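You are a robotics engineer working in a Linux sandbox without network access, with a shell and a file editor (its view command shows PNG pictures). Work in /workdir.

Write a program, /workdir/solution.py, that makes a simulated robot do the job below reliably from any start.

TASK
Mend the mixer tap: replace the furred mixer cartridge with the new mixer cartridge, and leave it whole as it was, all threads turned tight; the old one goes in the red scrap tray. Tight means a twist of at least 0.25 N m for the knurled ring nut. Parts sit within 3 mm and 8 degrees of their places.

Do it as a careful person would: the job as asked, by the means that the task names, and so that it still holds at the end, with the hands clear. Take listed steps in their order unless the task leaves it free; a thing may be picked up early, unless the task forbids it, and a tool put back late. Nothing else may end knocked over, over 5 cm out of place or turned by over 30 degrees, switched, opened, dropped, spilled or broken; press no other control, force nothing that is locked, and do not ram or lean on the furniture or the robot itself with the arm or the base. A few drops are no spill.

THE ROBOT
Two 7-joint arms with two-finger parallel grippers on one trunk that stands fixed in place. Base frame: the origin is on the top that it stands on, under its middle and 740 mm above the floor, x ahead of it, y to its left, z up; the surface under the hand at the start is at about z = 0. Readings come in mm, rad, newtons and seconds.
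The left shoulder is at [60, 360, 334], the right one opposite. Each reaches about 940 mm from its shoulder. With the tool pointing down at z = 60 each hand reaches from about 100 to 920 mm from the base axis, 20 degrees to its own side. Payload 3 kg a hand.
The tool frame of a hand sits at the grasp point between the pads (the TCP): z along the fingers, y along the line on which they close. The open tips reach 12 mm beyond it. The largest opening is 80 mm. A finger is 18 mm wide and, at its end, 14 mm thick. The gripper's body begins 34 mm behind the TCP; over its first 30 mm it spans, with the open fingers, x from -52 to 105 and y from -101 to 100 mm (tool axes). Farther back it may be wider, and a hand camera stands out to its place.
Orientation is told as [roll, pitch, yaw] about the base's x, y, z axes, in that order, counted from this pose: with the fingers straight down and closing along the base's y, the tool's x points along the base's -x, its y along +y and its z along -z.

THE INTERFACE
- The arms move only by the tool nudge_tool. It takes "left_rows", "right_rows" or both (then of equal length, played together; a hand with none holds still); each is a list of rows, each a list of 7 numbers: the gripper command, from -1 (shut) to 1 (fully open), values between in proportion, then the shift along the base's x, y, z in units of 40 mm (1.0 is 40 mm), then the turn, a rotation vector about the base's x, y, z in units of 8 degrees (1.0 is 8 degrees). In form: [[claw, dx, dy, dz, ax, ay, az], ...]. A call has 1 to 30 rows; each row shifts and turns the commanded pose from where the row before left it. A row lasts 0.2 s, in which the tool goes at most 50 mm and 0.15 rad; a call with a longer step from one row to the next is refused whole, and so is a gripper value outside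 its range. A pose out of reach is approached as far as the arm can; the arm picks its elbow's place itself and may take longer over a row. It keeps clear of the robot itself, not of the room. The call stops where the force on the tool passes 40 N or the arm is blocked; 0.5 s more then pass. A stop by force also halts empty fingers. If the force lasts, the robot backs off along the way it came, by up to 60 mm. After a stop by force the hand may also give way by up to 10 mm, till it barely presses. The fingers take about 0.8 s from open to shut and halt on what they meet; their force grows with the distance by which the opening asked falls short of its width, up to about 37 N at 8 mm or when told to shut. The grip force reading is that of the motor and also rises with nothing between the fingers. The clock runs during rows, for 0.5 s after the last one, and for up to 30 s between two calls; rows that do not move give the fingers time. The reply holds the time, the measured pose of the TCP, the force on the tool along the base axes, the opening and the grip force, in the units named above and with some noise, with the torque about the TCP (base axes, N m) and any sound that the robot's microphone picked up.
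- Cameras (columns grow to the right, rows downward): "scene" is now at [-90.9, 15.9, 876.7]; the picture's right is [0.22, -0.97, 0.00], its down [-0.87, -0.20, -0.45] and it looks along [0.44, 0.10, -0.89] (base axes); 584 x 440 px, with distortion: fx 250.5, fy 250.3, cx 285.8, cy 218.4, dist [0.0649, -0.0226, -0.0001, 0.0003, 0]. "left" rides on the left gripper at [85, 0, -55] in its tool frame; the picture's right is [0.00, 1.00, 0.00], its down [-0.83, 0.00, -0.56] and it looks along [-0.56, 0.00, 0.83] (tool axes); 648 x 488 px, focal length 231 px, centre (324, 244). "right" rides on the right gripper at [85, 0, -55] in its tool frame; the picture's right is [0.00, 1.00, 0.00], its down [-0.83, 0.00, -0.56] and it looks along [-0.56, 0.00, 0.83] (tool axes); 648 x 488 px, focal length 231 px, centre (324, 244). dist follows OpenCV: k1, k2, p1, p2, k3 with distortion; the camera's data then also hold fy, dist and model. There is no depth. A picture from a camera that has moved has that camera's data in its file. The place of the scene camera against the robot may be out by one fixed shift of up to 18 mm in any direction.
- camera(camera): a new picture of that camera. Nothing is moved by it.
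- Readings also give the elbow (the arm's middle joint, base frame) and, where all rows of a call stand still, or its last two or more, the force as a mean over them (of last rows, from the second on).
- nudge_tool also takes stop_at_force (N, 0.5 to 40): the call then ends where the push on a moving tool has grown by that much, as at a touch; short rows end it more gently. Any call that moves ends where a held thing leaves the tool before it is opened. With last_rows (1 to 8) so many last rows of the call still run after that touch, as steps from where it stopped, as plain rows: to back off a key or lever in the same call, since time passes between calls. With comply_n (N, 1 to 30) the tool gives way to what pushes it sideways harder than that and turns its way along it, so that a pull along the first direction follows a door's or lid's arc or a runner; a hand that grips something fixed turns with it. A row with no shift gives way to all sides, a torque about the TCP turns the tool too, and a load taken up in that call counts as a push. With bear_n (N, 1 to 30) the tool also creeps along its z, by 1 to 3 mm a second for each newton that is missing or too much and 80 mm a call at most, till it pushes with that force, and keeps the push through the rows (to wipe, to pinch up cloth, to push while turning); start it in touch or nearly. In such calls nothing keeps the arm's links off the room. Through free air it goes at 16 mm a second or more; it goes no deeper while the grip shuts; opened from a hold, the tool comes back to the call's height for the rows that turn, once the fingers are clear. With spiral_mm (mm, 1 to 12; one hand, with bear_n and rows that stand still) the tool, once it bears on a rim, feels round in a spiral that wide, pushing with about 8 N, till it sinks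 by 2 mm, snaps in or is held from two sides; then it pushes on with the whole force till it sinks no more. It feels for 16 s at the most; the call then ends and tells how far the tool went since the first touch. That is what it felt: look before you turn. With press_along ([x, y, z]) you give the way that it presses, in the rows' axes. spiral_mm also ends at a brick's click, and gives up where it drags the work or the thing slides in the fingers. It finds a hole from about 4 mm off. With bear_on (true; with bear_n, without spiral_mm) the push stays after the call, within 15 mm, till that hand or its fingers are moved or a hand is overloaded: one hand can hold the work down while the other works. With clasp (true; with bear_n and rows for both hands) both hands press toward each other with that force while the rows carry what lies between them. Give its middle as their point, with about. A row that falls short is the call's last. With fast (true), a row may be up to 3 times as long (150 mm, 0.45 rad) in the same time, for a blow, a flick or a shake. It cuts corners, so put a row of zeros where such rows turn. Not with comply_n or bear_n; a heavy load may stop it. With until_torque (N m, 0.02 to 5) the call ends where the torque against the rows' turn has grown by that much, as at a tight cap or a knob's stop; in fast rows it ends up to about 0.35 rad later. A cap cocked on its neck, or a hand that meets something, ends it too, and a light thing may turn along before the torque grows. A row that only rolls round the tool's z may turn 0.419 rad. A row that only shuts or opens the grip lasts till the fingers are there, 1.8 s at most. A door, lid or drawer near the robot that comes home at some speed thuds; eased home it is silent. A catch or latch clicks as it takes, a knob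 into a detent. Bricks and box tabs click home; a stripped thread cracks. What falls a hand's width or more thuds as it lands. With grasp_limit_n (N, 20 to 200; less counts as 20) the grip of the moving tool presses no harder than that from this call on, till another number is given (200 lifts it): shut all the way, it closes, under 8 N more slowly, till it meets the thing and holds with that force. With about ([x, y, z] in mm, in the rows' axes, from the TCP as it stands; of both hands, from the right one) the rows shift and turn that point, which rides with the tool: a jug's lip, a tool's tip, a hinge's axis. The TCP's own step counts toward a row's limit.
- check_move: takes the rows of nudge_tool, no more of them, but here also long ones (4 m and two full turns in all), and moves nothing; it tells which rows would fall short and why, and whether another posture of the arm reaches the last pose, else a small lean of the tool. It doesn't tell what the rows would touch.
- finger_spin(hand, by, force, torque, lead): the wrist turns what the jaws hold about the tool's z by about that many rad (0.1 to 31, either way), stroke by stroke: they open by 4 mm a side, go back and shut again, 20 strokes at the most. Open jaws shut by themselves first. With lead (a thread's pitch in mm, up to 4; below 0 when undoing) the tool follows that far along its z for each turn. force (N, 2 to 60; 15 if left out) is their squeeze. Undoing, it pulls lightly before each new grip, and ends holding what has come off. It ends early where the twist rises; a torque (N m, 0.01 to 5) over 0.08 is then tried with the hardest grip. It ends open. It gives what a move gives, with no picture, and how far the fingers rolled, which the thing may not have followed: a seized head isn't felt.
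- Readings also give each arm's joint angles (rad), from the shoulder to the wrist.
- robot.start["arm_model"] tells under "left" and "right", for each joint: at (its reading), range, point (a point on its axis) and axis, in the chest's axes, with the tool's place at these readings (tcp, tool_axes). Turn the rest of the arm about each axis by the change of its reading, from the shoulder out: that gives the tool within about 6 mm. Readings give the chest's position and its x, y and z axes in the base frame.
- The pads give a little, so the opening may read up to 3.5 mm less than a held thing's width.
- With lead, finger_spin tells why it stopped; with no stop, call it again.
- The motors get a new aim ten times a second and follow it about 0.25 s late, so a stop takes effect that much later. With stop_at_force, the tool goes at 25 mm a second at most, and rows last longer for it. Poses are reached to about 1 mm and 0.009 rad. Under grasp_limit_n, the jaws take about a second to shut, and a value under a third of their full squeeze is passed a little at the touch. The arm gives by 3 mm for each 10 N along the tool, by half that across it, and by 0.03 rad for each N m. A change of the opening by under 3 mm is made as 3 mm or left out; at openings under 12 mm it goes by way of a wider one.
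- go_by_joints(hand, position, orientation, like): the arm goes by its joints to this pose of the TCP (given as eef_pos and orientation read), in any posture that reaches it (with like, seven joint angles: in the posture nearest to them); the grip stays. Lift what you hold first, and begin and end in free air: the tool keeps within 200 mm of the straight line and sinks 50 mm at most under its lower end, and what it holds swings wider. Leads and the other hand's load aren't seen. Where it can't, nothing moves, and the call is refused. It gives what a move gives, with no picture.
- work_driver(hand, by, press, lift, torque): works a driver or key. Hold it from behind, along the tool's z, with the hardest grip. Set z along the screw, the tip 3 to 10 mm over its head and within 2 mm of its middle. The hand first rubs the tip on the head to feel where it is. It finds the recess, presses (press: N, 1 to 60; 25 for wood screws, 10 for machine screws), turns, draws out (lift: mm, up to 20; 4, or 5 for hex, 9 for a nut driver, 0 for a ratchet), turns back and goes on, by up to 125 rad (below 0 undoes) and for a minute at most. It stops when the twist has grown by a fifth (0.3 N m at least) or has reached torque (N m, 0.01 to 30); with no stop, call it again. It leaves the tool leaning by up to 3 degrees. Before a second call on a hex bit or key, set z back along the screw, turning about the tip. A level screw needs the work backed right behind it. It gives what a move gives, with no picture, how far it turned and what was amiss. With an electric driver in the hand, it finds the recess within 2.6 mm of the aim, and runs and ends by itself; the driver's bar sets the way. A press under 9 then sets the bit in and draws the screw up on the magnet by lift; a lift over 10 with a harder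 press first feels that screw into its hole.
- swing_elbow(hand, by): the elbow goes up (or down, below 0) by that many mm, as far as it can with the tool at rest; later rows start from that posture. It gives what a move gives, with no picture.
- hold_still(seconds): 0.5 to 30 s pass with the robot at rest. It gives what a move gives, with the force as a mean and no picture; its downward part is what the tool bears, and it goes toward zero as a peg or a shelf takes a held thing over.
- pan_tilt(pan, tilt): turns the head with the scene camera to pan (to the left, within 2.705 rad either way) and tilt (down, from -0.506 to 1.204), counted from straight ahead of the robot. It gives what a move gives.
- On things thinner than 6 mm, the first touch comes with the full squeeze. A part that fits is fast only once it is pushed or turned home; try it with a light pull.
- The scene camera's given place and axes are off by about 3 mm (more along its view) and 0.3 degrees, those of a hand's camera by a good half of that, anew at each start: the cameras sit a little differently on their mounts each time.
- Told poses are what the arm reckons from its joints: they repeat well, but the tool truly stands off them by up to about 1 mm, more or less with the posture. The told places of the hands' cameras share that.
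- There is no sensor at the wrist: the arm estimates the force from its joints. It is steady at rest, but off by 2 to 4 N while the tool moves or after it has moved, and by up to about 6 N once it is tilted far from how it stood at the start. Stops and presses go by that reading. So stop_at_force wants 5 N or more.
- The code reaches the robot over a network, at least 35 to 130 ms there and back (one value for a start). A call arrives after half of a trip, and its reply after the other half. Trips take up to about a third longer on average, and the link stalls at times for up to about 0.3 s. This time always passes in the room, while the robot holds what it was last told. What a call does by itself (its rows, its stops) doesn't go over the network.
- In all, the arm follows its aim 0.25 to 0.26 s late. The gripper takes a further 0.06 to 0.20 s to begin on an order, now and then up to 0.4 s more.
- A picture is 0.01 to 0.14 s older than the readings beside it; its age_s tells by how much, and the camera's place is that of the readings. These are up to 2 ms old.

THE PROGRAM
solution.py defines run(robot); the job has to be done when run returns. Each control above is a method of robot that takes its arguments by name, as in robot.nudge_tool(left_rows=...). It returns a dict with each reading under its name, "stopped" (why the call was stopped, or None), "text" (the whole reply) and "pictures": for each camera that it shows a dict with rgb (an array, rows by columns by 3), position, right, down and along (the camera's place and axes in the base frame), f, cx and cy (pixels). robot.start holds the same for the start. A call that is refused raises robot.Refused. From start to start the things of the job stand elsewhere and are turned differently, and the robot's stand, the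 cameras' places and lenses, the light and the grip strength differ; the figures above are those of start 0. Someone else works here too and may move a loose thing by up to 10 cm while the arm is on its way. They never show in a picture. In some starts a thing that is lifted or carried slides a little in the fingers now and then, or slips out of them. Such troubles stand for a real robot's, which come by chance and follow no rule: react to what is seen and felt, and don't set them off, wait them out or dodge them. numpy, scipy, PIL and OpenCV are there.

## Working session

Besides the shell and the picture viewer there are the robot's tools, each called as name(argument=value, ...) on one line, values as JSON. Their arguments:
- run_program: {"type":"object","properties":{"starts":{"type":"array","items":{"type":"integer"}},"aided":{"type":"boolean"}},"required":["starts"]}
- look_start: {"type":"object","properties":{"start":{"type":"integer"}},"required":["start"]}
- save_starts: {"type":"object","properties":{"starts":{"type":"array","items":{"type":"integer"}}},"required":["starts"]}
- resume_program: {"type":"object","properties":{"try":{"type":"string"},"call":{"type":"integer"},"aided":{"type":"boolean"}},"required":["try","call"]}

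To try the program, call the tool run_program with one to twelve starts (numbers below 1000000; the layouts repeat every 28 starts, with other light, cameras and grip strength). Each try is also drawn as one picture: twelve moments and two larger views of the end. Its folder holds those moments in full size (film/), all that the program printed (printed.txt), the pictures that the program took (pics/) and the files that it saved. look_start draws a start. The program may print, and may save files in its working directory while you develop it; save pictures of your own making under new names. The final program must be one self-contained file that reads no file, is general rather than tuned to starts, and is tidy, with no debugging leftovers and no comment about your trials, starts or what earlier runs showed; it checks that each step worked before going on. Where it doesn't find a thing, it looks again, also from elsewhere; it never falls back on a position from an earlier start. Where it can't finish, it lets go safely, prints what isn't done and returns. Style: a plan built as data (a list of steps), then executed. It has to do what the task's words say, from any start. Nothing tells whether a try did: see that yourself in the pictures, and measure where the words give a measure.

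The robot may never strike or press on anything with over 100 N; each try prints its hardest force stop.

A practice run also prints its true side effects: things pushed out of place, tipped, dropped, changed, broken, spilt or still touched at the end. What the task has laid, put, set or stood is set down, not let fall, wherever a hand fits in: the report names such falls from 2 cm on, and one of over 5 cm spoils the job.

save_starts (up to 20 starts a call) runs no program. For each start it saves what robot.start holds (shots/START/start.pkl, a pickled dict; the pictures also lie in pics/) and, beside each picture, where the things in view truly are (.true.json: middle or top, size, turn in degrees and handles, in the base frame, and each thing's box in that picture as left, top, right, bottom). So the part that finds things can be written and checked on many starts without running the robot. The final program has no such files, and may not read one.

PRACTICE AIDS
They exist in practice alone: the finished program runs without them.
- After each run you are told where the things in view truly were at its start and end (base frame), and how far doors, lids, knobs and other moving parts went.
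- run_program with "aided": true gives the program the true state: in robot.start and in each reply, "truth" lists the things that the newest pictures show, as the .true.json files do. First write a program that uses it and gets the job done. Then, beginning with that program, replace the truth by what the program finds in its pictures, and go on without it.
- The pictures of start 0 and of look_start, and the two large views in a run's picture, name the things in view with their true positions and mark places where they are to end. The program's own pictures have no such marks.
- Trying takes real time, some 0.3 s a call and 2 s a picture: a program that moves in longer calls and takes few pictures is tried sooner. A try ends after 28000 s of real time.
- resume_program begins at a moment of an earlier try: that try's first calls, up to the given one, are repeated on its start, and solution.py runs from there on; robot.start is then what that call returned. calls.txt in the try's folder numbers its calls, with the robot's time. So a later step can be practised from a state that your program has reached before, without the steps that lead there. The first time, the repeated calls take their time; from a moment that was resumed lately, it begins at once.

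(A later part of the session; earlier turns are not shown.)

```bash
cd /workdir && cat src/b1_things.py src/b2_vision.py
```

```text
# --------------------------------------------------------------------------------- things
# An edge is a row of four vectors: a point, the tangent and the normals of its two faces.

def unit(angle, slope=0.0):
    angle = np.asarray(angle, float)
    return np.stack([np.cos(angle) * np.cos(slope), np.sin(angle) * np.cos(slope),
                     np.sin(slope) + 0 * angle], -1)


def circle(radius, z, count=12, centre=(0, 0)):
    return radius * unit(np.arange(count) * 2 * np.pi / count) + (*centre, z)


def rim(radius, z, slopes=(0, 90), centre=(0, 0)):
    """A level circular edge between two faces whose normals have these slopes."""
    count = int(10 + 2.2 * radius)
    angles = np.arange(count) * 2 * np.pi / count
    return np.stack([circle(radius, z, count, centre), unit(angles + np.pi / 2)]
                    + [unit(angles, slope * DEG) for slope in slopes], 1)


def ridge(start, end, normals, spacing=2.5):
    """A straight edge."""
    along = np.subtract(end, start)
    count = int(np.linalg.norm(along) / spacing) + 1
    points = start + along * (np.arange(count)[:, None] + 0.5) / count
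    return np.array([[point, along / np.linalg.norm(along), *normals] for point in points])


def square(half, z, slopes=(0, 90), corner=0.5, spacing=2.5):
    """The level edges of a square, without its corners."""
    side = ridge((half, corner - half, z), (half, half - corner, z),
                 [unit(0, slope * DEG) for slope in slopes], spacing)
    return np.concatenate([side @ spin(2, k * np.pi / 2).T for k in range(4)])


def wall(radius, low, high):
    """A cylinder's side: it shows an edge only where it is seen grazingly."""
    return np.concatenate([
        ridge(radius * unit(angle) + (0, 0, low), radius * unit(angle) + (0, 0, high),
              unit([angle - 6 * DEG, angle + 6 * DEG]), 3.5)
        for angle in np.arange(0, 360, 12) * DEG])


def post(half, low, high):
    """The upright edges of a square bar."""
    corner = ridge((half, half, low), (half, half, high), unit([0, np.pi / 2]))
    return np.concatenate([corner @ spin(2, k * np.pi / 2).T for k in range(4)])


def slab(centre, half, rounding, spacing=4.0):
    """The outline of a level slab whose upper and lower edges are rounded."""
    edges, core = [], np.subtract(half, rounding)
    for slope in np.arange(-82.5, 90, 15) * DEG:
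        for angle in np.arange(4) * np.pi / 2:
            middle = centre + core * (unit(angle) + (0, 0, np.sign(slope))) + rounding * unit(angle, slope)
            reach = (core - 2) * unit(angle + np.pi / 2)
            normals = [unit(angle, slope + side * 7.5 * DEG) for side in (-1, 1)]
            edges.append(ridge(middle - reach, middle + reach, normals, spacing))
    return np.concatenate(edges)


def handle_edges():
    edges = slab((43, 0, 17.8), (40, 10.9, 3.4), 1.8, 2.5) @ spin(1, -10 * DEG).T
    return edges[edges[:, 0, 0] > 25]


def grid(xs, ys, z):
    return np.array([(x, y, z) for x in xs for y in ys], float)


def on_leaflet(*places):
    """Points of the leaflet's face, given across from its middle and up from its lower edge."""
    return np.array([(95 - up * np.sin(30 * DEG), across, up * np.cos(30 * DEG))
                     for across, up in places])


@dataclass
class Thing:
    """What a thing takes up and looks like."""
    blocks: list
    spots: list  # (colour, points); 'no' before a colour means any other
    edges: list = ()
    period: float = 2 * np.pi  # the turn after which it looks the same; 0 if it is round
    colour: str = None  # if given, only borders of this colour count as its edges
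    grain: float = 5.0  # the step in which it is searched for

    def __post_init__(self):
        self.edges = np.concatenate(self.edges) if self.edges else None


@dataclass(kw_only=True)
class Part(Thing):
    """A part of the tap: also how it is held and how it goes on."""
    balls: list
    top: float  # its height on its axis
    width: float  # between the fingers
    grip_height: float
    sides: tuple = tuple(range(0, 360, 20))  # where the hand's camera may be, in degrees
    seat: float  # the height of its underside on the tap
    mouth: float  # the same where it first meets the tap
    push: float  # the force that takes it home


STEM_EDGES = [square(4.9, 79, spacing=1.5), post(4.9, 54, 78)]
CARTRIDGE = dict(
    blocks=[column(20, 42), column(8, 79)], balls=beads((0, 0, 16), (0, 0, 40), 23, 2),
    edges=STEM_EDGES + [rim(17.3, 0.7, (0, -90)), wall(17.5, 3, 35), rim(16.9, 38.1),
                        rim(12.2, 38.1, (0, -90)), wall(12, 40, 51), rim(12.1, 52.1)],
    period=np.pi / 2, top=79, width=9.6, grip_height=67, sides=(0, 90, 180, 270),
    seat=75, mouth=105, push=6)
LUG_ROOT = np.array([(17.5, y, z) for y in (-1, 1) for z in (27, 29, 31)])
THINGS = {
    'tap': Thing(
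        [block((10, 0, 7), (75, 75, 7)), column(28, 105), block((70, 0, 65), (50, 17, 18))],
        spots=[('green', grid(range(-55, 80, 22), (-64, -48), 14)),
               ('green', grid(range(-55, 80, 22), (48, 64), 14)),
               ('no green', np.concatenate([grid(range(-55, 80, 26), (-88, 88), 7),
                                            grid((-78, 98), range(-60, 61, 24), 7)])),
               ('no green', grid(range(40, 81, 10), (-6, 6), 75)),
               ('no table', grid(range(85, 116, 10), (-6, 6), 75))],
        edges=[slab((10, 0, 7), (75, 75, 7), 3)], colour='green', grain=14),
    'scrap tray': Thing(
        [block((0, 0, 15), (65, 65, 15))],
        spots=[('red', square(55, 25, spacing=20)[:, 0]), ('red', circle(25, 4)),
               ('no red', square(78, 30, spacing=20)[:, 0])],
        period=np.pi / 2, grain=16),
    'leaflet': Thing(
        [block((19, 0, 132), (3, 210, 153), pitch=-30 * DEG),
         block((-76, 0, 120), (3, 210, 122), pitch=9 * DEG), block((-10, 0, 60), (50, 210, 60))],
        spots=[('green', on_leaflet((-160, 172), (-125, 183), (48, 40), (75, 52), (138, 92),
                                    (160, 93), (185, 92), (138, 42), (160, 41), (185, 42))),
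               ('red', on_leaflet((-153, 77), (-117, 128))),
               ('brass', on_leaflet((35, 203), (65, 203))),
               ('white', on_leaflet((30, 290), (100, 290), (170, 290), (-185, 230), (-118, 225),
                                    (-80, 215), (-12, 215), (112, 225), (115, 170), (-190, 85),
                                    (-118, 80), (-15, 80), (15, 120), (88, 110), (150, 15)))],
        grain=20),
    'old cartridge': Part(
        spots=[('no table', np.concatenate([circle(10, z, 6) for z in (8, 25, 42)]))], **CARTRIDGE),
    'new cartridge': Part(
        spots=[('blue', np.concatenate([circle(11, z, 6) for z in (5, 12, 19)])),
               ('no blue', circle(32, 18)), ('no blue', circle(3, 74))], **CARTRIDGE),
    'nut': Part(
        [column(25, 18)], balls=[(0, 0, 12, 26)],
        spots=[('brass', circle(19, 17.5)), ('no brass', circle(38, 9))],
        edges=[rim(23.9, 17.5), rim(13.15, 17.5, (180, 90)), rim(24.1, 0.5, (0, -90)),
               wall(24.3, 2, 15)],
        period=0, top=17.5, width=48.2, grip_height=19, seat=99, mouth=114, push=4),
    'shroud': Part(
        [column(28, 31)], balls=[(0, 0, 16, 31)], spots=[],
        edges=[rim(27.4, 31), rim(13.4, 31, (180, 90)), rim(27.5, 0.5, (0, -90)), wall(27.5, 2, 29)],
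        period=0, top=31, width=54.6, grip_height=29.5, seat=93, mouth=117, push=22),
    'ring': Part(
        [column(12, 10)], balls=[(0, 0, 5, 14)],
        spots=[('red', circle(9.5, 10)), ('no red', circle(21, 5))],
        edges=[rim(11.9, 10), square(5.3, 10, (180, 90), spacing=1.5), rim(11.9, 0, (0, -90)),
               wall(12, 1, 9)],
        period=np.pi / 2, grain=4, top=10, width=22.8, grip_height=13, seat=127, mouth=154, push=22),
    'lever': Part(
        [column(24, 30), block((50, 0, 26), (30, 11, 10))],
        balls=[(0, 0, 15, 27), (45, 0, 23, 14), (70, 0, 29, 14)],
        spots=[('no table', grid(range(30, 76, 9), (-5, 5), 28))],
        edges=[rim(21, 27.8, (45, 90)), rim(24, 24.8, (0, 45)), wall(24, 2, 23), handle_edges(),
               rim(23.8, 0.3, (0, -90))] + [rim(2.8, 27.8, centre=(-4, y)) for y in (-8, 8)],
        top=28, width=47.6, grip_height=19, sides=(0, 25, 45, 135, 155, 180, 205, 225, 315, 335),
        seat=132, mouth=154, push=10),
}


# --------------------------------------------------------------------------------- vision

def ramp(values, low, high):
    return np.clip((values - low) / (high - low), 0, 1)


class View:
    """One picture with its camera's pose, as maps of colours and edges."""

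    def __init__(self, picture, mount, arms=(), whites=None):
        self.arms = arms  # blocks that stand for the arms in the picture
        self.told = pose(*picture['position'])
        self.told[:3, :3] = np.column_stack([picture[key] for key in ('right', 'down', 'along')])
        self.frame = self.told @ mount
        self.focal = np.array([picture['f'], picture.get('fy', picture['f'])])
        self.centre = np.array([picture['cx'], picture['cy']]) - 0.5
        self.distortion = picture.get('dist')
        self.light = np.log(np.asarray(picture['rgb'], np.float32) + 8)
        self.size = np.array(self.light.shape[1::-1])
        self.glare = np.median(picture['rgb'], -1) > 248
        # The robot's own white shell sets the white balance: the palm fills a hand picture's foot.
        shell = (self.light[-20:].reshape(-1, 3) if whites is None
                 else self.sample(self.light, self.project(whites)))
        self.light -= np.median(shell, 0)
        self.cache = {}

    def project(self, points, frame=None):
        frame = self.frame if frame is None else frame
        local = (points - frame[:3, 3]) @ frame[:3, :3]
        flat = np.clip(local[..., :2] / np.maximum(local[..., 2:], 1e-3), -30, 30)
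        if self.distortion is not None:
            k1, k2, p1, p2, k3 = self.distortion
            x, y = flat[..., :1], flat[..., 1:]
            r2 = np.minimum(x * x + y * y, 2.5)
            flat = (flat * (1 + r2 * (k1 + r2 * (k2 + r2 * k3)) + 2 * (p1 * y + p2 * x))
                    + r2 * (p2, p1))
        return flat * self.focal + self.centre

    def shows(self, pixels):
        return ((pixels > 1) & (pixels < self.size - 2)).all(-1)

    def sample(self, image, pixels):
        columns, rows = np.moveaxis(np.clip(np.rint(pixels), 0, self.size - 1).astype(int), -1, 0)
        return image[rows, columns]

    def smooth_sample(self, image, pixels):
        return map_coordinates(image, np.moveaxis(pixels[..., ::-1], -1, 0), order=1, mode='nearest')

    def in_sight(self, points, blocks):
        """Which points are in the picture and not behind one of the blocks."""
        hidden = np.zeros(self.glare.shape, np.uint8)
        for frame, half, radius in blocks:
            corners = carry(frame, (np.array(list(np.ndindex(2, 2, 2))) * 2 - 1) * (half + radius))
            cv2.fillConvexPoly(hidden, cv2.convexHull(self.project(corners).astype(np.int32)), 1)
        pixels = self.project(points)
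        return self.shows(pixels) & (self.sample(hidden, pixels) == 0)

    def has(self, colour, points):
        return self.sample(self.layer(colour), self.project(points))

    def layer(self, name, blur=0.0):
        """A map of how much each pixel has a colour, or (complex) of the edges' directions."""
        if (name, blur) not in self.cache:
            if blur:
                sharp = self.layer(name)
                channels = sharp.view(np.float32).reshape(*sharp.shape, -1)
                blurred = cv2.GaussianBlur(channels, (0, 0), blur)
                self.cache[name, blur] = blurred.view(sharp.dtype).reshape(sharp.shape)
            else:
                self.cache[name, blur] = self.edge_map() if name == 'edges' else self.colour(name)
        return self.cache[name, blur]

    def colour(self, name):
        if name.startswith('no '):
            return 1 - self.layer(name[3:])
        red, green, blue = np.moveaxis(cv2.GaussianBlur(self.light, (0, 0), 0.7), -1, 0)
        warm, cold = red - green, blue - green
        return {
            'green': ramp(-warm, 0.08, 0.16) * ramp(-cold, -0.08, 0.02),
            'red': ramp(warm, 0.25, 0.45) * ramp(cold, -0.5, -0.35) * ramp(-cold, -0.35, -0.2),
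            'blue': ramp(cold, 0.2, 0.4) * ramp(-warm, 0.0, 0.12),
            'brass': ramp(-cold, 0.3, 0.5) * ramp(-warm, -0.6, -0.45),
            'white': ramp(-np.hypot(warm, cold), -0.13, -0.07) * ramp(green, -0.7, -0.4),
            'table': np.maximum(ramp(-np.hypot(warm - 0.05, cold + 0.14), -0.12, -0.08)
                                * ramp(green, -1.0, -0.7), self.glare),
        }[name].astype(np.float32)

    def edge_map(self):
        soft = cv2.GaussianBlur(self.light, (0, 0), 0.8)
        slope = (cv2.Sobel(soft, -1, 1, 0) + 1j * cv2.Sobel(soft, -1, 0, 1)) / 8
        strength = (np.abs(slope) ** 2).mean(-1)
        return ((slope ** 2).mean(-1) / (strength + 0.02 ** 2)).astype(np.complex64)

    def outline(self, edges, place):
        """The points of a thing's edges that face the camera, their pixels and pixel normals."""
        eye = carry(np.linalg.inv(place), self.frame[:3, 3]) - edges[:, 0]
        first, second = ((edges[:, k] * eye).sum(1) > 0 for k in (2, 3))
        sharp = (edges[:, 2] * edges[:, 3]).sum(1) < 0.9
        edges = edges[(first != second) | (first & sharp)]
        pixels = self.project(carry(place, edges[:, 0]))
        along = self.project(carry(place, edges[:, 0] + edges[:, 1])) - pixels
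        normals = along[:, ::-1] * (1, -1) / (np.linalg.norm(along, axis=1, keepdims=True) + 1e-9)
        shown = self.shows(pixels)
        return edges[shown], pixels[shown], normals[shown]

    def edge_matches(self, edges, place, reach, inside=None):
        """Where, within `reach` pixels across each edge, the picture has an edge; and how clear."""
        edges, pixels, normals = self.outline(edges, place)
        offsets = np.arange(-reach - 1, reach + 1.1, 0.5)
        probes = pixels[:, None] + offsets[:, None] * normals[:, None]
        sideways = (normals[:, ::-1] * (1, -1))[:, None]
        profile = np.stack([np.mean([self.smooth_sample(channel, probes + k * sideways)
                                     for k in (-1, 0, 1)], 0)
                            for channel in np.moveaxis(np.exp(self.light / 2), -1, 0)], -1)
        rise = np.linalg.norm(profile[:, 2:] - profile[:, :-2], axis=-1)
        rise /= profile[:, 1:-1].mean((1, 2))[:, None]
        offsets, probes = offsets[1:-1], probes[:, 1:-1]
        appeal = rise * np.exp(-(offsets / (1.5 * reach)) ** 2)
        if inside:
            before, after = (self.smooth_sample(self.layer(inside), probes + k * normals[:, None])
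                             for k in (-3, 3))
            appeal *= np.abs(before - after) > 0.6
        appeal[:, 1:-1] *= (rise[:, 1:-1] >= rise[:, 2:]) & (rise[:, 1:-1] > rise[:, :-2])
        rows, best = np.arange(len(edges)), appeal[:, 1:-1].argmax(1) + 1
        low, peak, high = (rise[rows, best + k] for k in (-1, 0, 1))
        shift = offsets[best] + 0.25 * np.clip((high - low) / (2 * peak - low - high + 1e-9), -1, 1)
        clear = ramp(appeal[rows, best], 0.02, 0.07)
        return edges[:, 0], pixels + shift[:, None] * normals, normals, clear


def fit_edges(views, edges, place, freedom, reaches=(5, 3, 2, 1.5), inside=None, mount=None):
    """Move a thing's pose till its edges lie on those of the pictures.

    `freedom` is how far each shift and turn in the thing's axes may be off; `mount` is the same
    for the camera's seat, which is then corrected too. Returns the pose, the camera's correction
    and the share of the edges that were found.
    """
    spread = np.r_[freedom, np.zeros(6) if mount is None else mount]
    free, values = spread > 0, np.zeros(12)

    def misses(guess, matches):
        values[free] = guess * spread[free]
        moved, seat = place @ twisted(values[:6]), twisted(values[6:])
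        return np.concatenate([
            ((view.project(carry(moved, points), frame @ seat) - found) * normals).sum(1)
            for view, frame, (points, found, normals, _) in zip(views, frames, matches)])

    frames, guess = [view.frame for view in views], np.zeros(free.sum())
    for reach in reaches:
        matches = [view.edge_matches(edges, place @ twisted(values[:6]), reach, inside)
                   for view in views]
        clear = np.concatenate([match[3] for match in matches])
        if clear.sum() < 8:
            return place, np.eye(4), 0.0
        scale = reach / 4

        def residuals(trial):
            miss = misses(trial, matches) / scale
            return np.r_[np.sign(miss) * np.sqrt(clear * np.log1p(miss ** 2)), trial]

        guess = least_squares(residuals, guess, diff_step=None, max_nfev=12).x
        miss = misses(guess, matches)
        for view, frame in zip(views, frames):
            view.frame = frame @ twisted(values[6:])
    return place @ twisted(values[:6]), twisted(values[6:]), np.mean(clear * (np.abs(miss) < 0.8))


def best_fit(views, edges, starts, freedom, reaches=(5, 3, 2, 1.5), inside=None):
    """Fit from several starting poses, the first being the likeliest; return pose and quality."""
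    fits = [fit_edges(views, edges, start, freedom, reaches, inside) for start in starts]
    return max(enumerate(fits), key=lambda item: item[1][2] + 0.03 * (item[0] == 0))[1][::2]


def likeness(view, thing, base, guesses, step, outline):
    """How well a thing matches a picture at each guess (x, y, heading); 1 is perfect."""
    def pixels_of(points):
        points = carry(base, points)
        turned = (points[:, 0] + 1j * points[:, 1]) * np.exp(1j * guesses[:, 2:])
        return view.project(np.stack([turned.real + guesses[:, :1], turned.imag + guesses[:, 1:2],
                                      points[:, 2] + 0 * turned.real], -1))

    depth = view.frame[2, 3] * 1.2
    blur = round(0.35 * step * view.focal[0] / depth, 1)
    scores = []
    for colour, points in thing.spots:
        pixels = pixels_of(points)
        scores.append((view.sample(view.layer(colour, blur), pixels) * view.shows(pixels)).mean(1))
    if outline is not None:
        pixels = pixels_of(outline[:, 0])
        along = (pixels_of(outline[:, 0] + outline[:, 1]) - pixels) @ (1, 1j)
        direction = -np.conj(along) ** 2 / (np.abs(along) ** 2 + 1e-9)
        match = (view.sample(view.layer('edges', blur), pixels) * direction).real
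        scores += [np.maximum((match * view.shows(pixels)).mean(1) * 1.5, 0)] * 2
    return np.prod(np.add(scores, 0.05) / 1.05, 0) ** (1 / len(scores))


def search(views, thing, near, extent, sweep, edges=False, allowed=None):
    """The pose at which a thing best matches the pictures, and how well it does.

    It is looked for within a square round the pose `near`, and turned by up to `sweep` either way.
    """
    size = max(np.linalg.norm(half[:2]) + radius + np.linalg.norm(frame[:2, 3])
               for frame, half, radius in thing.blocks)
    step = thing.grain * (1 if edges or thing.grain > 10 else 2)
    turn = min(2 * step / size, 0.5) if sweep else 0.0
    span = np.arange(-extent, extent + step / 2, step)
    headings = np.arange(turn / 2 - sweep, sweep, turn) if turn else [0.0]
    guesses = np.stack(np.meshgrid(near[0, 3] + span, near[1, 3] + span, headings), -1).reshape(-1, 3)
    if allowed is not None:
        guesses = guesses[allowed(guesses[:, :2])]
    base, outline = pose(*-near[:2, 3]) @ near, None
    if edges:
        outline = thing.edges[(thing.edges[:, 2:] @ base[2, :3]).max(1) > 0.5]
        outline = outline[::len(outline) // 50 + 1]
    moves = np.unique((np.array(list(np.ndindex(3, 3, 3))) - 1) * (1, 1, turn > 0), axis=0)
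    for _ in range(4):
        scores = np.concatenate([
            np.mean([likeness(view, thing, base, chunk, step, outline) for view in views], 0)
            for chunk in np.array_split(guesses, len(guesses) // 20000 + 1)])
        order = np.argsort(-scores)[:150]
        (x, y, heading), score = guesses[order[0]], scores[order[0]]
        step, turn = step / 2, turn / 2
        guesses = (guesses[order, None] + moves * (step, step, turn)).reshape(-1, 3)
        guesses = np.unique(guesses.round(4), axis=0)
    return pose(x, y, 0, heading) @ base, score
```

```bash
cd /workdir && cat src/c_rig.py src/d_bench.py
```

```text
# --------------------------------------------------------------------------------- motion

ROBOT_MARGIN, ROOM_MARGIN, TRAVEL_MARGIN = 12.0, 15.0, 20.0
CLUTTER_HEIGHT, UNSEEN_HEIGHT = 45.0, 420.0
SWEEP_STEP = 8 * DEG
SMALL_STEP = (1.5, 1.5, 1.5, DEG, DEG, DEG)  # below this the joints stick and then overshoot


@dataclass
class Stance:
    """A way to come straight down to a thing: the grasp and the postures from there upward."""
    hand: str
    hold: np.ndarray
    rise: float
    line: np.ndarray
    merit: float


class Rig:
    """The robot's readings and moves, and the places of the things that it has to avoid."""

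    def __init__(self, robot):
        self.robot, self.reading = robot, robot.start
        self.opening = {hand: 80.0 for hand in HANDS}
        self.at = {}
        self.held = self.holder = self.in_hand = None

    def call(self, control, **arguments):
        """Make a move; tell why it was stopped, if it was."""
        self.reading = getattr(self.robot, control)(**arguments)
        if self.held and self.width(self.holder) < THINGS[self.held].width - 5:
            raise Slipped(f'the {self.held} has left the fingers')
        return self.reading['stopped']

    def tool(self, hand):
        result = pose(*self.reading[hand + '_eef_pos'])
        turn = Rotation.from_euler('xyz', self.reading[hand + '_orientation'])
        result[:3, :3] = turn.as_matrix() @ ZERO_ORIENTATION
        return result

    def joints(self, hand):
        return np.array(self.reading[hand + '_joint angles'], float)

    def force(self, hand):
        return np.array(self.reading[hand + '_contact_force'], float)

    def twist(self, hand):
        return self.reading[hand + '_moment'][2]

    def width(self, hand):
        return self.reading[hand + '_grip_width']

    def rows(self, hand, step, pace):
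        step = np.r_[step, np.zeros(6 - len(step))]
        count = max(np.linalg.norm(step[:3]) / pace, np.linalg.norm(step[3:]) / 0.14)
        count = int(count) + 1
        row = np.r_[self.opening[hand] / 40 - 1, step[:3] / 40, step[3:] / (8 * DEG)]
        row[1:] /= count
        return [row.tolist()] * count

    def step(self, hand, step, pace=20.0, **options):
        """Shift and turn the tool's aim, by `pace` mm a row at most."""
        rows = self.rows(hand, step, pace)
        for first in range(0, len(rows), 30):
            stopped = self.call('nudge_tool', **{hand + '_rows': rows[first:first + 30]}, **options)
            if stopped:
                return stopped
        return None

    def move(self, hand, target, within=2.0, pace=20.0):
        """Go straight to a pose in free air, correcting what the arm falls short."""
        for _ in range(4):
            error = difference(self.tool(hand), target)
            if np.linalg.norm(error * (1, 1, 0.5, 60, 60, 20)) < within:
                return
            if self.step(hand, error * np.where(np.abs(error) < SMALL_STEP, 0.6, 1), pace):
                raise Failure(f'the {hand} arm was stopped: {self.reading["stopped"]}')
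        if np.linalg.norm(difference(self.tool(hand), target)[:3]) > within + 3:
            raise Failure(f'the {hand} hand does not get where it should')

    def feel(self, hand, height, force=7.0):
        """Go straight up or down to a height, or till a touch; tell how far short the tool is."""
        for _ in range(4):
            before = self.tool(hand)[2, 3]
            stopped = self.step(hand, (0, 0, height - before), 4, stop_at_force=force)
            if not stopped or abs(self.tool(hand)[2, 3] - before) < 0.7:
                break
        return abs(height - self.tool(hand)[2, 3])

    def grip(self, hand, opening):
        self.opening[hand] = float(np.clip(opening, 0, 80))
        self.step(hand, np.zeros(3))

    def blocks(self, ignore=()):
        return ROOM + [item for name, place in self.at.items() if name not in ignore
                       for item in placed(place, THINGS[name].blocks)]

    def load(self, hand, opening=None):
        """Balls that cover the fingers and what they hold, in the tool's frame."""
        half = (self.width(hand) if opening is None else opening) / 2
        balls = [(0, side * (half + out), z, radius) for side in (1, -1)
                 for out, z, radius in ((7, 2, 12), (22, -20, 16))]
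        if self.held and hand == self.holder:
            cover = np.array(THINGS[self.held].balls)
            balls += list(np.c_[carry(self.in_hand, cover[:, :3]), cover[:, 3]])
        return balls

    @staticmethod
    def slack(hand, joints, blocks, other_joints=None, load=()):
        """How much more room than they need the postures have."""
        centres, radii = arm_balls(hand, joints, load)
        height = (centres[..., 2] - radii)[:, SHOULDER_BALLS:len(radii) - len(load)].min(1)
        return np.minimum(robot_gap(hand, centres, radii, other_joints) - ROBOT_MARGIN,
                          np.minimum(block_gap(blocks, centres, radii) - ROOM_MARGIN, height - 8))

    def best_rest(self, hand, line):
        """The rest posture of the other arm that leaves this arm most room, and that room."""
        mine, idle = arm_balls(hand, line), self.joints(OTHER[hand])
        choices = np.vstack([idle, REST_POSTURES])
        gaps = np.array([ball_gap(*mine, *arm_balls(OTHER[hand], rest)).min() for rest in choices])
        effort = np.abs(choices - idle).max(1)
        best = np.argmax(np.minimum(gaps, 70) - 5 * effort - 8 * (effort > 0))
        return choices[best], gaps[best] - ROBOT_MARGIN

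    def stances(self, place, options, rise, ignore=(), opening=80.0, keep=5):
        """Stances at a place, best first, from options (hand, grasp, bonus)."""
        def merit(joints, slack):
            return np.minimum(slack, 35) + 2 * np.minimum(slack - 12, 0) - awkwardness(joints)

        blocks, ranked, found = self.blocks(ignore), [], []
        loads = {hand: self.load(hand, opening) for hand in HANDS}
        for hand, hold, bonus in options:
            joints = postures(hand, place @ hold)
            if len(joints):
                joints = joints[np.argsort(awkwardness(joints))[:80:2]]
                merits = merit(joints, self.slack(hand, joints, blocks, load=loads[hand]))
                merits -= 2 * np.abs(joints - self.joints(hand)).max(1)
                ranked.append((merits.max() + bonus, bonus, hand, hold, joints[merits.argmax()]))
        for _, bonus, hand, hold, joints in sorted(ranked, key=lambda item: -item[0])[:3 * keep]:
            line = follow(hand, joints, (0, 0, rise, 0, 0, 0), 4)
            short = difference(tool_pose(hand, line[-1]), raised(place @ hold, rise))
            if np.abs(short).max() > 1 or joint_room(line).min() < 0.08:
                continue
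            slack = np.minimum(self.slack(hand, line, blocks, load=loads[hand]),
                               self.best_rest(hand, line)[1])
            if slack.min() > 0:
                effort = 2 * np.abs(line[-1] - self.joints(hand)).max()
                found.append(Stance(hand, hold, rise, line, merit(line, slack).min() + bonus - effort))
        return sorted(found, key=lambda stance: -stance.merit)[:keep]

    def sweep(self, hand, joints, limit, ignore=(), other_joints=None):
        """How far the hand can turn about the upright each way, and the postures on the way."""
        blocks, ends, passed = self.blocks(ignore), [], [joints[None]]
        for sign in (-1, 1):
            count = int(limit / SWEEP_STEP + 0.01)
            way = follow(hand, joints, (0, 0, 0, 0, 0, sign * count * SWEEP_STEP), count)[1:]
            free = ((self.slack(hand, way, blocks, other_joints, self.load(hand)) > 0)
                    & (joint_room(way) > 0.12))
            count = np.cumprod(free).sum()
            ends.append(sign * count * SWEEP_STEP)
            passed.append(way[:count])
        return ends, np.concatenate(passed)

    def path(self, hand, goal, banned=()):
        start, idle = self.joints(hand), self.joints(OTHER[hand])
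        floor = block((0, 0, 0), (2000, 2000, CLUTTER_HEIGHT if self.at else UNSEEN_HEIGHT))
        blocks, load = self.blocks(), self.load(hand)

        def spare(joints):
            outer = (item[..., INNER_BALLS:, :] if item.ndim > 1 else item[INNER_BALLS:]
                     for item in arm_balls(hand, joints, load))
            return np.minimum(self.slack(hand, joints, blocks, idle, load),
                              block_gap([floor], *outer) - ROOM_MARGIN) - TRAVEL_MARGIN

        ends = np.array([start, goal])
        lack = np.maximum(0, 4 - spare(ends))

        def eased(joints):
            nearness = np.clip(1.5 - np.abs(joints[:, None] - ends)[..., :6].max(-1) / 0.4, 0, 1)
            return spare(joints) + (lack * nearness).max(1)

        return find_path(hand, start, goal, eased, banned)

    def glide(self, hand, start, end):
        """Go by the joints between two postures, in pieces along which the tool runs straight.

        Tells whether the arm has kept to the postures asked for.
        """
        line = np.linspace(start, end, 11)
        way = link_frames(hand, line)[1][:, -1]
        if (np.linalg.norm(way - np.linspace(way[0], way[-1], 11), axis=1).max() > 110
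                or way[:, 2].min() < min(way[0, 2], way[-1, 2]) - 30):
            middle = line[3 + np.minimum(np.abs(line[3:8, 1]), 0.15).argmax()]
            return self.glide(hand, start, middle) and self.glide(hand, middle, end)
        target = tool_pose(hand, end)
        angles = Rotation.from_matrix(target[:3, :3] @ ZERO_ORIENTATION).as_euler('xyz')
        if self.call('go_by_joints', hand=hand, position=target[:3, 3].tolist(),
                     orientation=angles.tolist(), like=end.tolist()):
            raise Failure(f'the {hand} arm was stopped on its way: {self.reading["stopped"]}')
        return np.abs(self.joints(hand) - end).max() < 0.3

    def travel(self, hand, goal):
        """Bring an arm to a posture round all obstacles; tell whether there was a way."""
        banned = []
        for _ in range(8):
            off = np.diff(link_frames(hand, [self.joints(hand), goal])[1], axis=0)
            if np.abs(off).max() < 25 and abs(self.joints(hand)[6] - goal[6]) < 0.3:
                return True
            route = self.path(hand, goal, banned)
            if route is None:
                return False
            for leg in zip(route, route[1:]):
                try:
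                    if not self.glide(hand, *leg):
                        break
                except self.robot.Refused:
                    banned.append(leg)
                    break
        return False

    def rest(self, hand):
        return self.travel(hand, rest_posture(110 * DEG))

    def make_way(self, hand, line):
        """Move the other arm out of the way of this arm's postures, if it is in it."""
        other = OTHER[hand]
        rest = self.best_rest(hand, line)[0]
        return self.travel(other, rest) or self.rest(hand) and self.travel(other, rest)

    def approach(self, stances, place):
        """Go to the top of the first stance that can be reached, and return it."""
        for stance in stances:
            hand = stance.hand
            if self.make_way(hand, stance.line) and (
                    self.travel(hand, stance.line[-1])
                    or self.rest(OTHER[hand]) and self.travel(hand, stance.line[-1])):
                self.move(hand, raised(place @ stance.hold, stance.rise))
                return stance
        raise Failure('no arm can get there')


# ---------------------------------------------------------------------- keeping track of things

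CELL = 10.0
CELLS = np.stack(np.meshgrid(np.arange(-500, 900, CELL), np.arange(-750, 750, CELL), 0,
                             indexing='ij'), -1)[:, :, 0]
WHITE_SHELL = np.array([(60.0, y, z) for y in (-360, 360) for z in range(120, 321, 40)])
LOOKOUTS = [('right', pose(620, -150, 480)), ('left', pose(620, 150, 480)),
            ('right', pose(380, -100, 480, np.pi)), ('left', pose(380, 100, 480, np.pi)),
            ('right', pose(250, -100, 520, -0.5)), ('left', pose(250, 100, 520, 0.5))]
LEAST_LIKENESS, LEAST_FIT = 0.66, 0.35
CAMERA, CAMERA_AXIS = np.array([85.0, 0, -55]), np.array([-0.56, 0, 0.83])  # in the tool's frame
MOUNT_PLAY = (2, 2, 2, 0.004, 0.004, 0.004)


class Bench(Rig):
    """The rig with its cameras: where things are, and which parts are on the tap."""

    def __init__(self, robot):
        super().__init__(robot)
        self.mounts = {camera: np.eye(4) for camera in ('scene', *HANDS)}
        self.mounted = []
        self.table_top = self.bare = self.scene = None

    def look(self, camera):
        picture = self.robot.camera(camera=camera)['pictures'][camera]
        arms = [block(centre, (0, 0, 0), 0.85 * radius) for hand in HANDS if hand != camera
                for centres, radii in [arm_balls(hand, self.joints(hand))]
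                for centre, radius in zip(centres[0], radii)]
        return View(picture, self.mounts[camera], arms, WHITE_SHELL if camera == 'scene' else None)

    def overview(self):
        """A picture from the head with both arms out of the way."""
        for hand in HANDS + HANDS:
            self.rest(hand)
        self.call('pan_tilt', pan=0.0, tilt=1.204)
        return self.look('scene')

    def lookouts(self):
        """Pictures from the hands, one place high over the table after the other."""
        for hand, place in LOOKOUTS:
            options = [(hand, grasp(0, side * DEG), -abs(side) / 2) for side in (0, -30, 30)]
            try:
                self.approach(self.stances(place, options, 20), place)
            except Failure:
                continue
            yield self.look(hand)

    def map_table(self, view):
        """Note the table top's outline and how far its bare part reaches round each cell."""
        bare = (view.has('table', CELLS) > 0.5) & view.in_sight(CELLS, view.arms)
        bare = cv2.morphologyEx(bare.astype(np.uint8), cv2.MORPH_CLOSE, np.ones((2, 2)))
        bare = cv2.morphologyEx(bare, cv2.MORPH_OPEN, np.ones((5, 5)))
        patches = cv2.connectedComponents(bare)[1]
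        bare &= np.isin(patches, patches[np.linalg.norm(CELLS, axis=-1) < 650])
        if not bare.any():
            raise Failure('the table is not to be seen')
        outline = cv2.convexHull(cv2.findNonZero(bare))
        self.table_top = cv2.dilate(cv2.fillConvexPoly(np.zeros_like(bare), outline, 1), np.ones((9, 9)))
        self.bare = cv2.distanceTransform(bare, cv2.DIST_L2, 5) * CELL

    @staticmethod
    def cells(table, points):
        index = np.rint((points[:, :2] - CELLS[0, 0, :2]) / CELL).astype(int)
        return table[tuple(np.clip(index, 0, np.array(table.shape) - 1).T)]

    def spot(self, name, view):
        """Look for a thing all over the table; tell whether it was found."""
        thing = THINGS[name]
        place, score = search([view], thing, pose(200, 0, 4 * isinstance(thing, Part)), 640,
                              0 if isinstance(thing, Part) else thing.period / 2,
                              allowed=lambda points: self.cells(self.table_top, points) > 0)
        if score > LEAST_LIKENESS:
            self.put_at(name, place)
        return score > LEAST_LIKENESS

    def gauge_head(self):
        """Correct what the head camera has told by how far it was out about the tap's plate."""
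        view, told = self.scene
        shift = pose(*(self.at['tap'] @ pose(10) - told.get('tap', pose(1e3)) @ pose(10))[:2, 3])
        if apart(shift, pose()) < 30:
            self.mounts['scene'] = np.linalg.inv(view.told) @ shift @ view.frame
            view.frame = shift @ view.frame
            self.map_table(view)
            self.at.update({name: shift @ place for name, place in told.items() if name != 'tap'})

    def put_at(self, name, place):
        """Note a thing's pose; the tap takes its parts along."""
        if name == 'tap':
            for part in self.mounted:
                self.at[part] = place @ np.linalg.inv(self.at['tap']) @ self.at[part]
        self.at[name] = place

    def sight(self, name, views, extent=130):
        """Measure a thing anew from a hand's pictures; tell how far it was from where it should be."""
        thing, believed = THINGS[name], self.at[name]
        part = isinstance(thing, Part)
        starts = [believed]
        if extent:
            sweep = np.pi / 4 if name == 'tap' else thing.period / 2
            place, score = search(views, thing, believed, extent, sweep, edges=part)
            turn = heading_of(place) - heading_of(believed)
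            starts.append(place @ pose(heading=wrap(turn, thing.period or 1e-6) - turn))
        if thing.edges is None:
            place, quality = starts[-1], score - LEAST_LIKENESS + LEAST_FIT
        else:
            if name == 'lever':
                starts += [starts[-1] @ pose(heading=turn * DEG) for turn in (-4, 4)]
            freedom = (5, 5, 0, 0, 0, 0.15 * (thing.period > 0))
            place, quality = best_fit(views, thing.edges, starts, freedom, (7, 4, 2, 1.5), thing.colour)
        if quality < LEAST_FIT:
            raise Lost(name)
        self.put_at(name, place)
        return max(apart(place, believed), 30 * abs(wrap(heading_of(place) - heading_of(believed))))

    def sight_held(self, view):
        """Measure how the held part sits in the fingers."""
        part, tool = THINGS[self.held], self.tool(self.holder)
        turns = (0, -4, 4) if self.held == 'lever' else (0,)
        place, quality = best_fit(
            [view], part.edges, [tool @ self.in_hand @ pose(heading=turn * DEG) for turn in turns],
            (2, 2, 2, 0, 0, 0.1 * (self.held == 'lever')))
        if quality > LEAST_FIT:
            self.in_hand = np.linalg.inv(tool) @ place

    def sight_stem(self, view):
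        """Measure how the cartridge's stem is turned in the tap."""
        name = self.mounted[0]
        place, _, quality = fit_edges([view], np.concatenate(STEM_EDGES), self.at[name],
                                      (1, 1, 1, 0, 0, 0.08), (3, 2, 1.5))
        if quality > LEAST_FIT:
            self.at[name] = self.at[name] @ pose(
                heading=heading_of(place) - heading_of(self.at[name]))

    def look_round(self, hand, limit=56 * DEG):
        """Pictures with the hand turned about the upright as far as it goes, either way."""
        start = self.tool(hand)
        ends = self.sweep(hand, self.joints(hand), limit, (), self.joints(OTHER[hand]))[0]
        views = []
        for angle in (*ends, 0):
            target = pose(heading=angle) @ start
            target[:3, 3] = start[:3, 3]
            self.move(hand, target)
            views.append(self.look(hand))
        return views

    def view_from(self, place, worth):
        """Take a picture of a place with a hand's camera, from a point of which `worth` thinks well."""
        options = []
        for azimuth, (out, up), aside, lean in product(
                np.arange(12) * 30 * DEG, ((100, 190), (160, 180)), (0, -40, 40), (0, -25, 25)):
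            eye, hold = out * unit(azimuth) + (0, 0, up), grasp(0, azimuth + aside * DEG, lean * DEG)
            hold[:3, 3] = eye - hold[:3, :3] @ CAMERA
            aim = hold[:3, :3] @ CAMERA_AXIS @ ((0, 0, 30) - eye) / np.linalg.norm(eye - (0, 0, 30))
            if aim > 0.88 and hold[2, 3] > 110 and (bonus := worth(eye)) > 0:
                options += [(hand, hold, bonus + 100 * (aim - 1) - abs(lean) / 2) for hand in HANDS]
        return self.look(self.approach(self.stances(place, options, 10), place).hand)

    def find_lug(self):
        """Look at the new cartridge from several sides, and turn its pose so the lug is in front."""
        name, views, signs = 'new cartridge', [], np.full(4, np.nan)
        sides = [pose(heading=quarter * np.pi / 2) for quarter in range(4)]

        def faces(side, eye, least):
            ray = carry(np.linalg.inv(side), eye) - LUG_ROOT.mean(0)
            return ray[0] > least * np.linalg.norm(ray)

        for _ in range(5):
            unsure = [side for side, sign in zip(sides, signs) if not sign < 0.25]
            views.append(self.view_from(
                self.at[name], lambda eye: 30 * sum(faces(side, eye, 0.28) for side in unsure)))
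            if self.sight(name, views[-1:]) > 10:
                del views[:-1]
            for k, place in enumerate(self.at[name] @ sides):
                seen = [view.has('no blue', carry(place, LUG_ROOT)).mean() for view in views
                        if faces(place, view.frame[:3, 3], 0.2)]
                signs[k] = np.mean(seen) if seen else np.nan
            blank = signs < 0.25
            if np.sum(signs > 0.65) == 1 or blank.sum() == 3:
                self.at[name] = self.at[name] @ sides[np.argmax(np.nan_to_num(signs, nan=0.5))]
                return
        raise Failure('the lug of the new cartridge is not to be seen')
```

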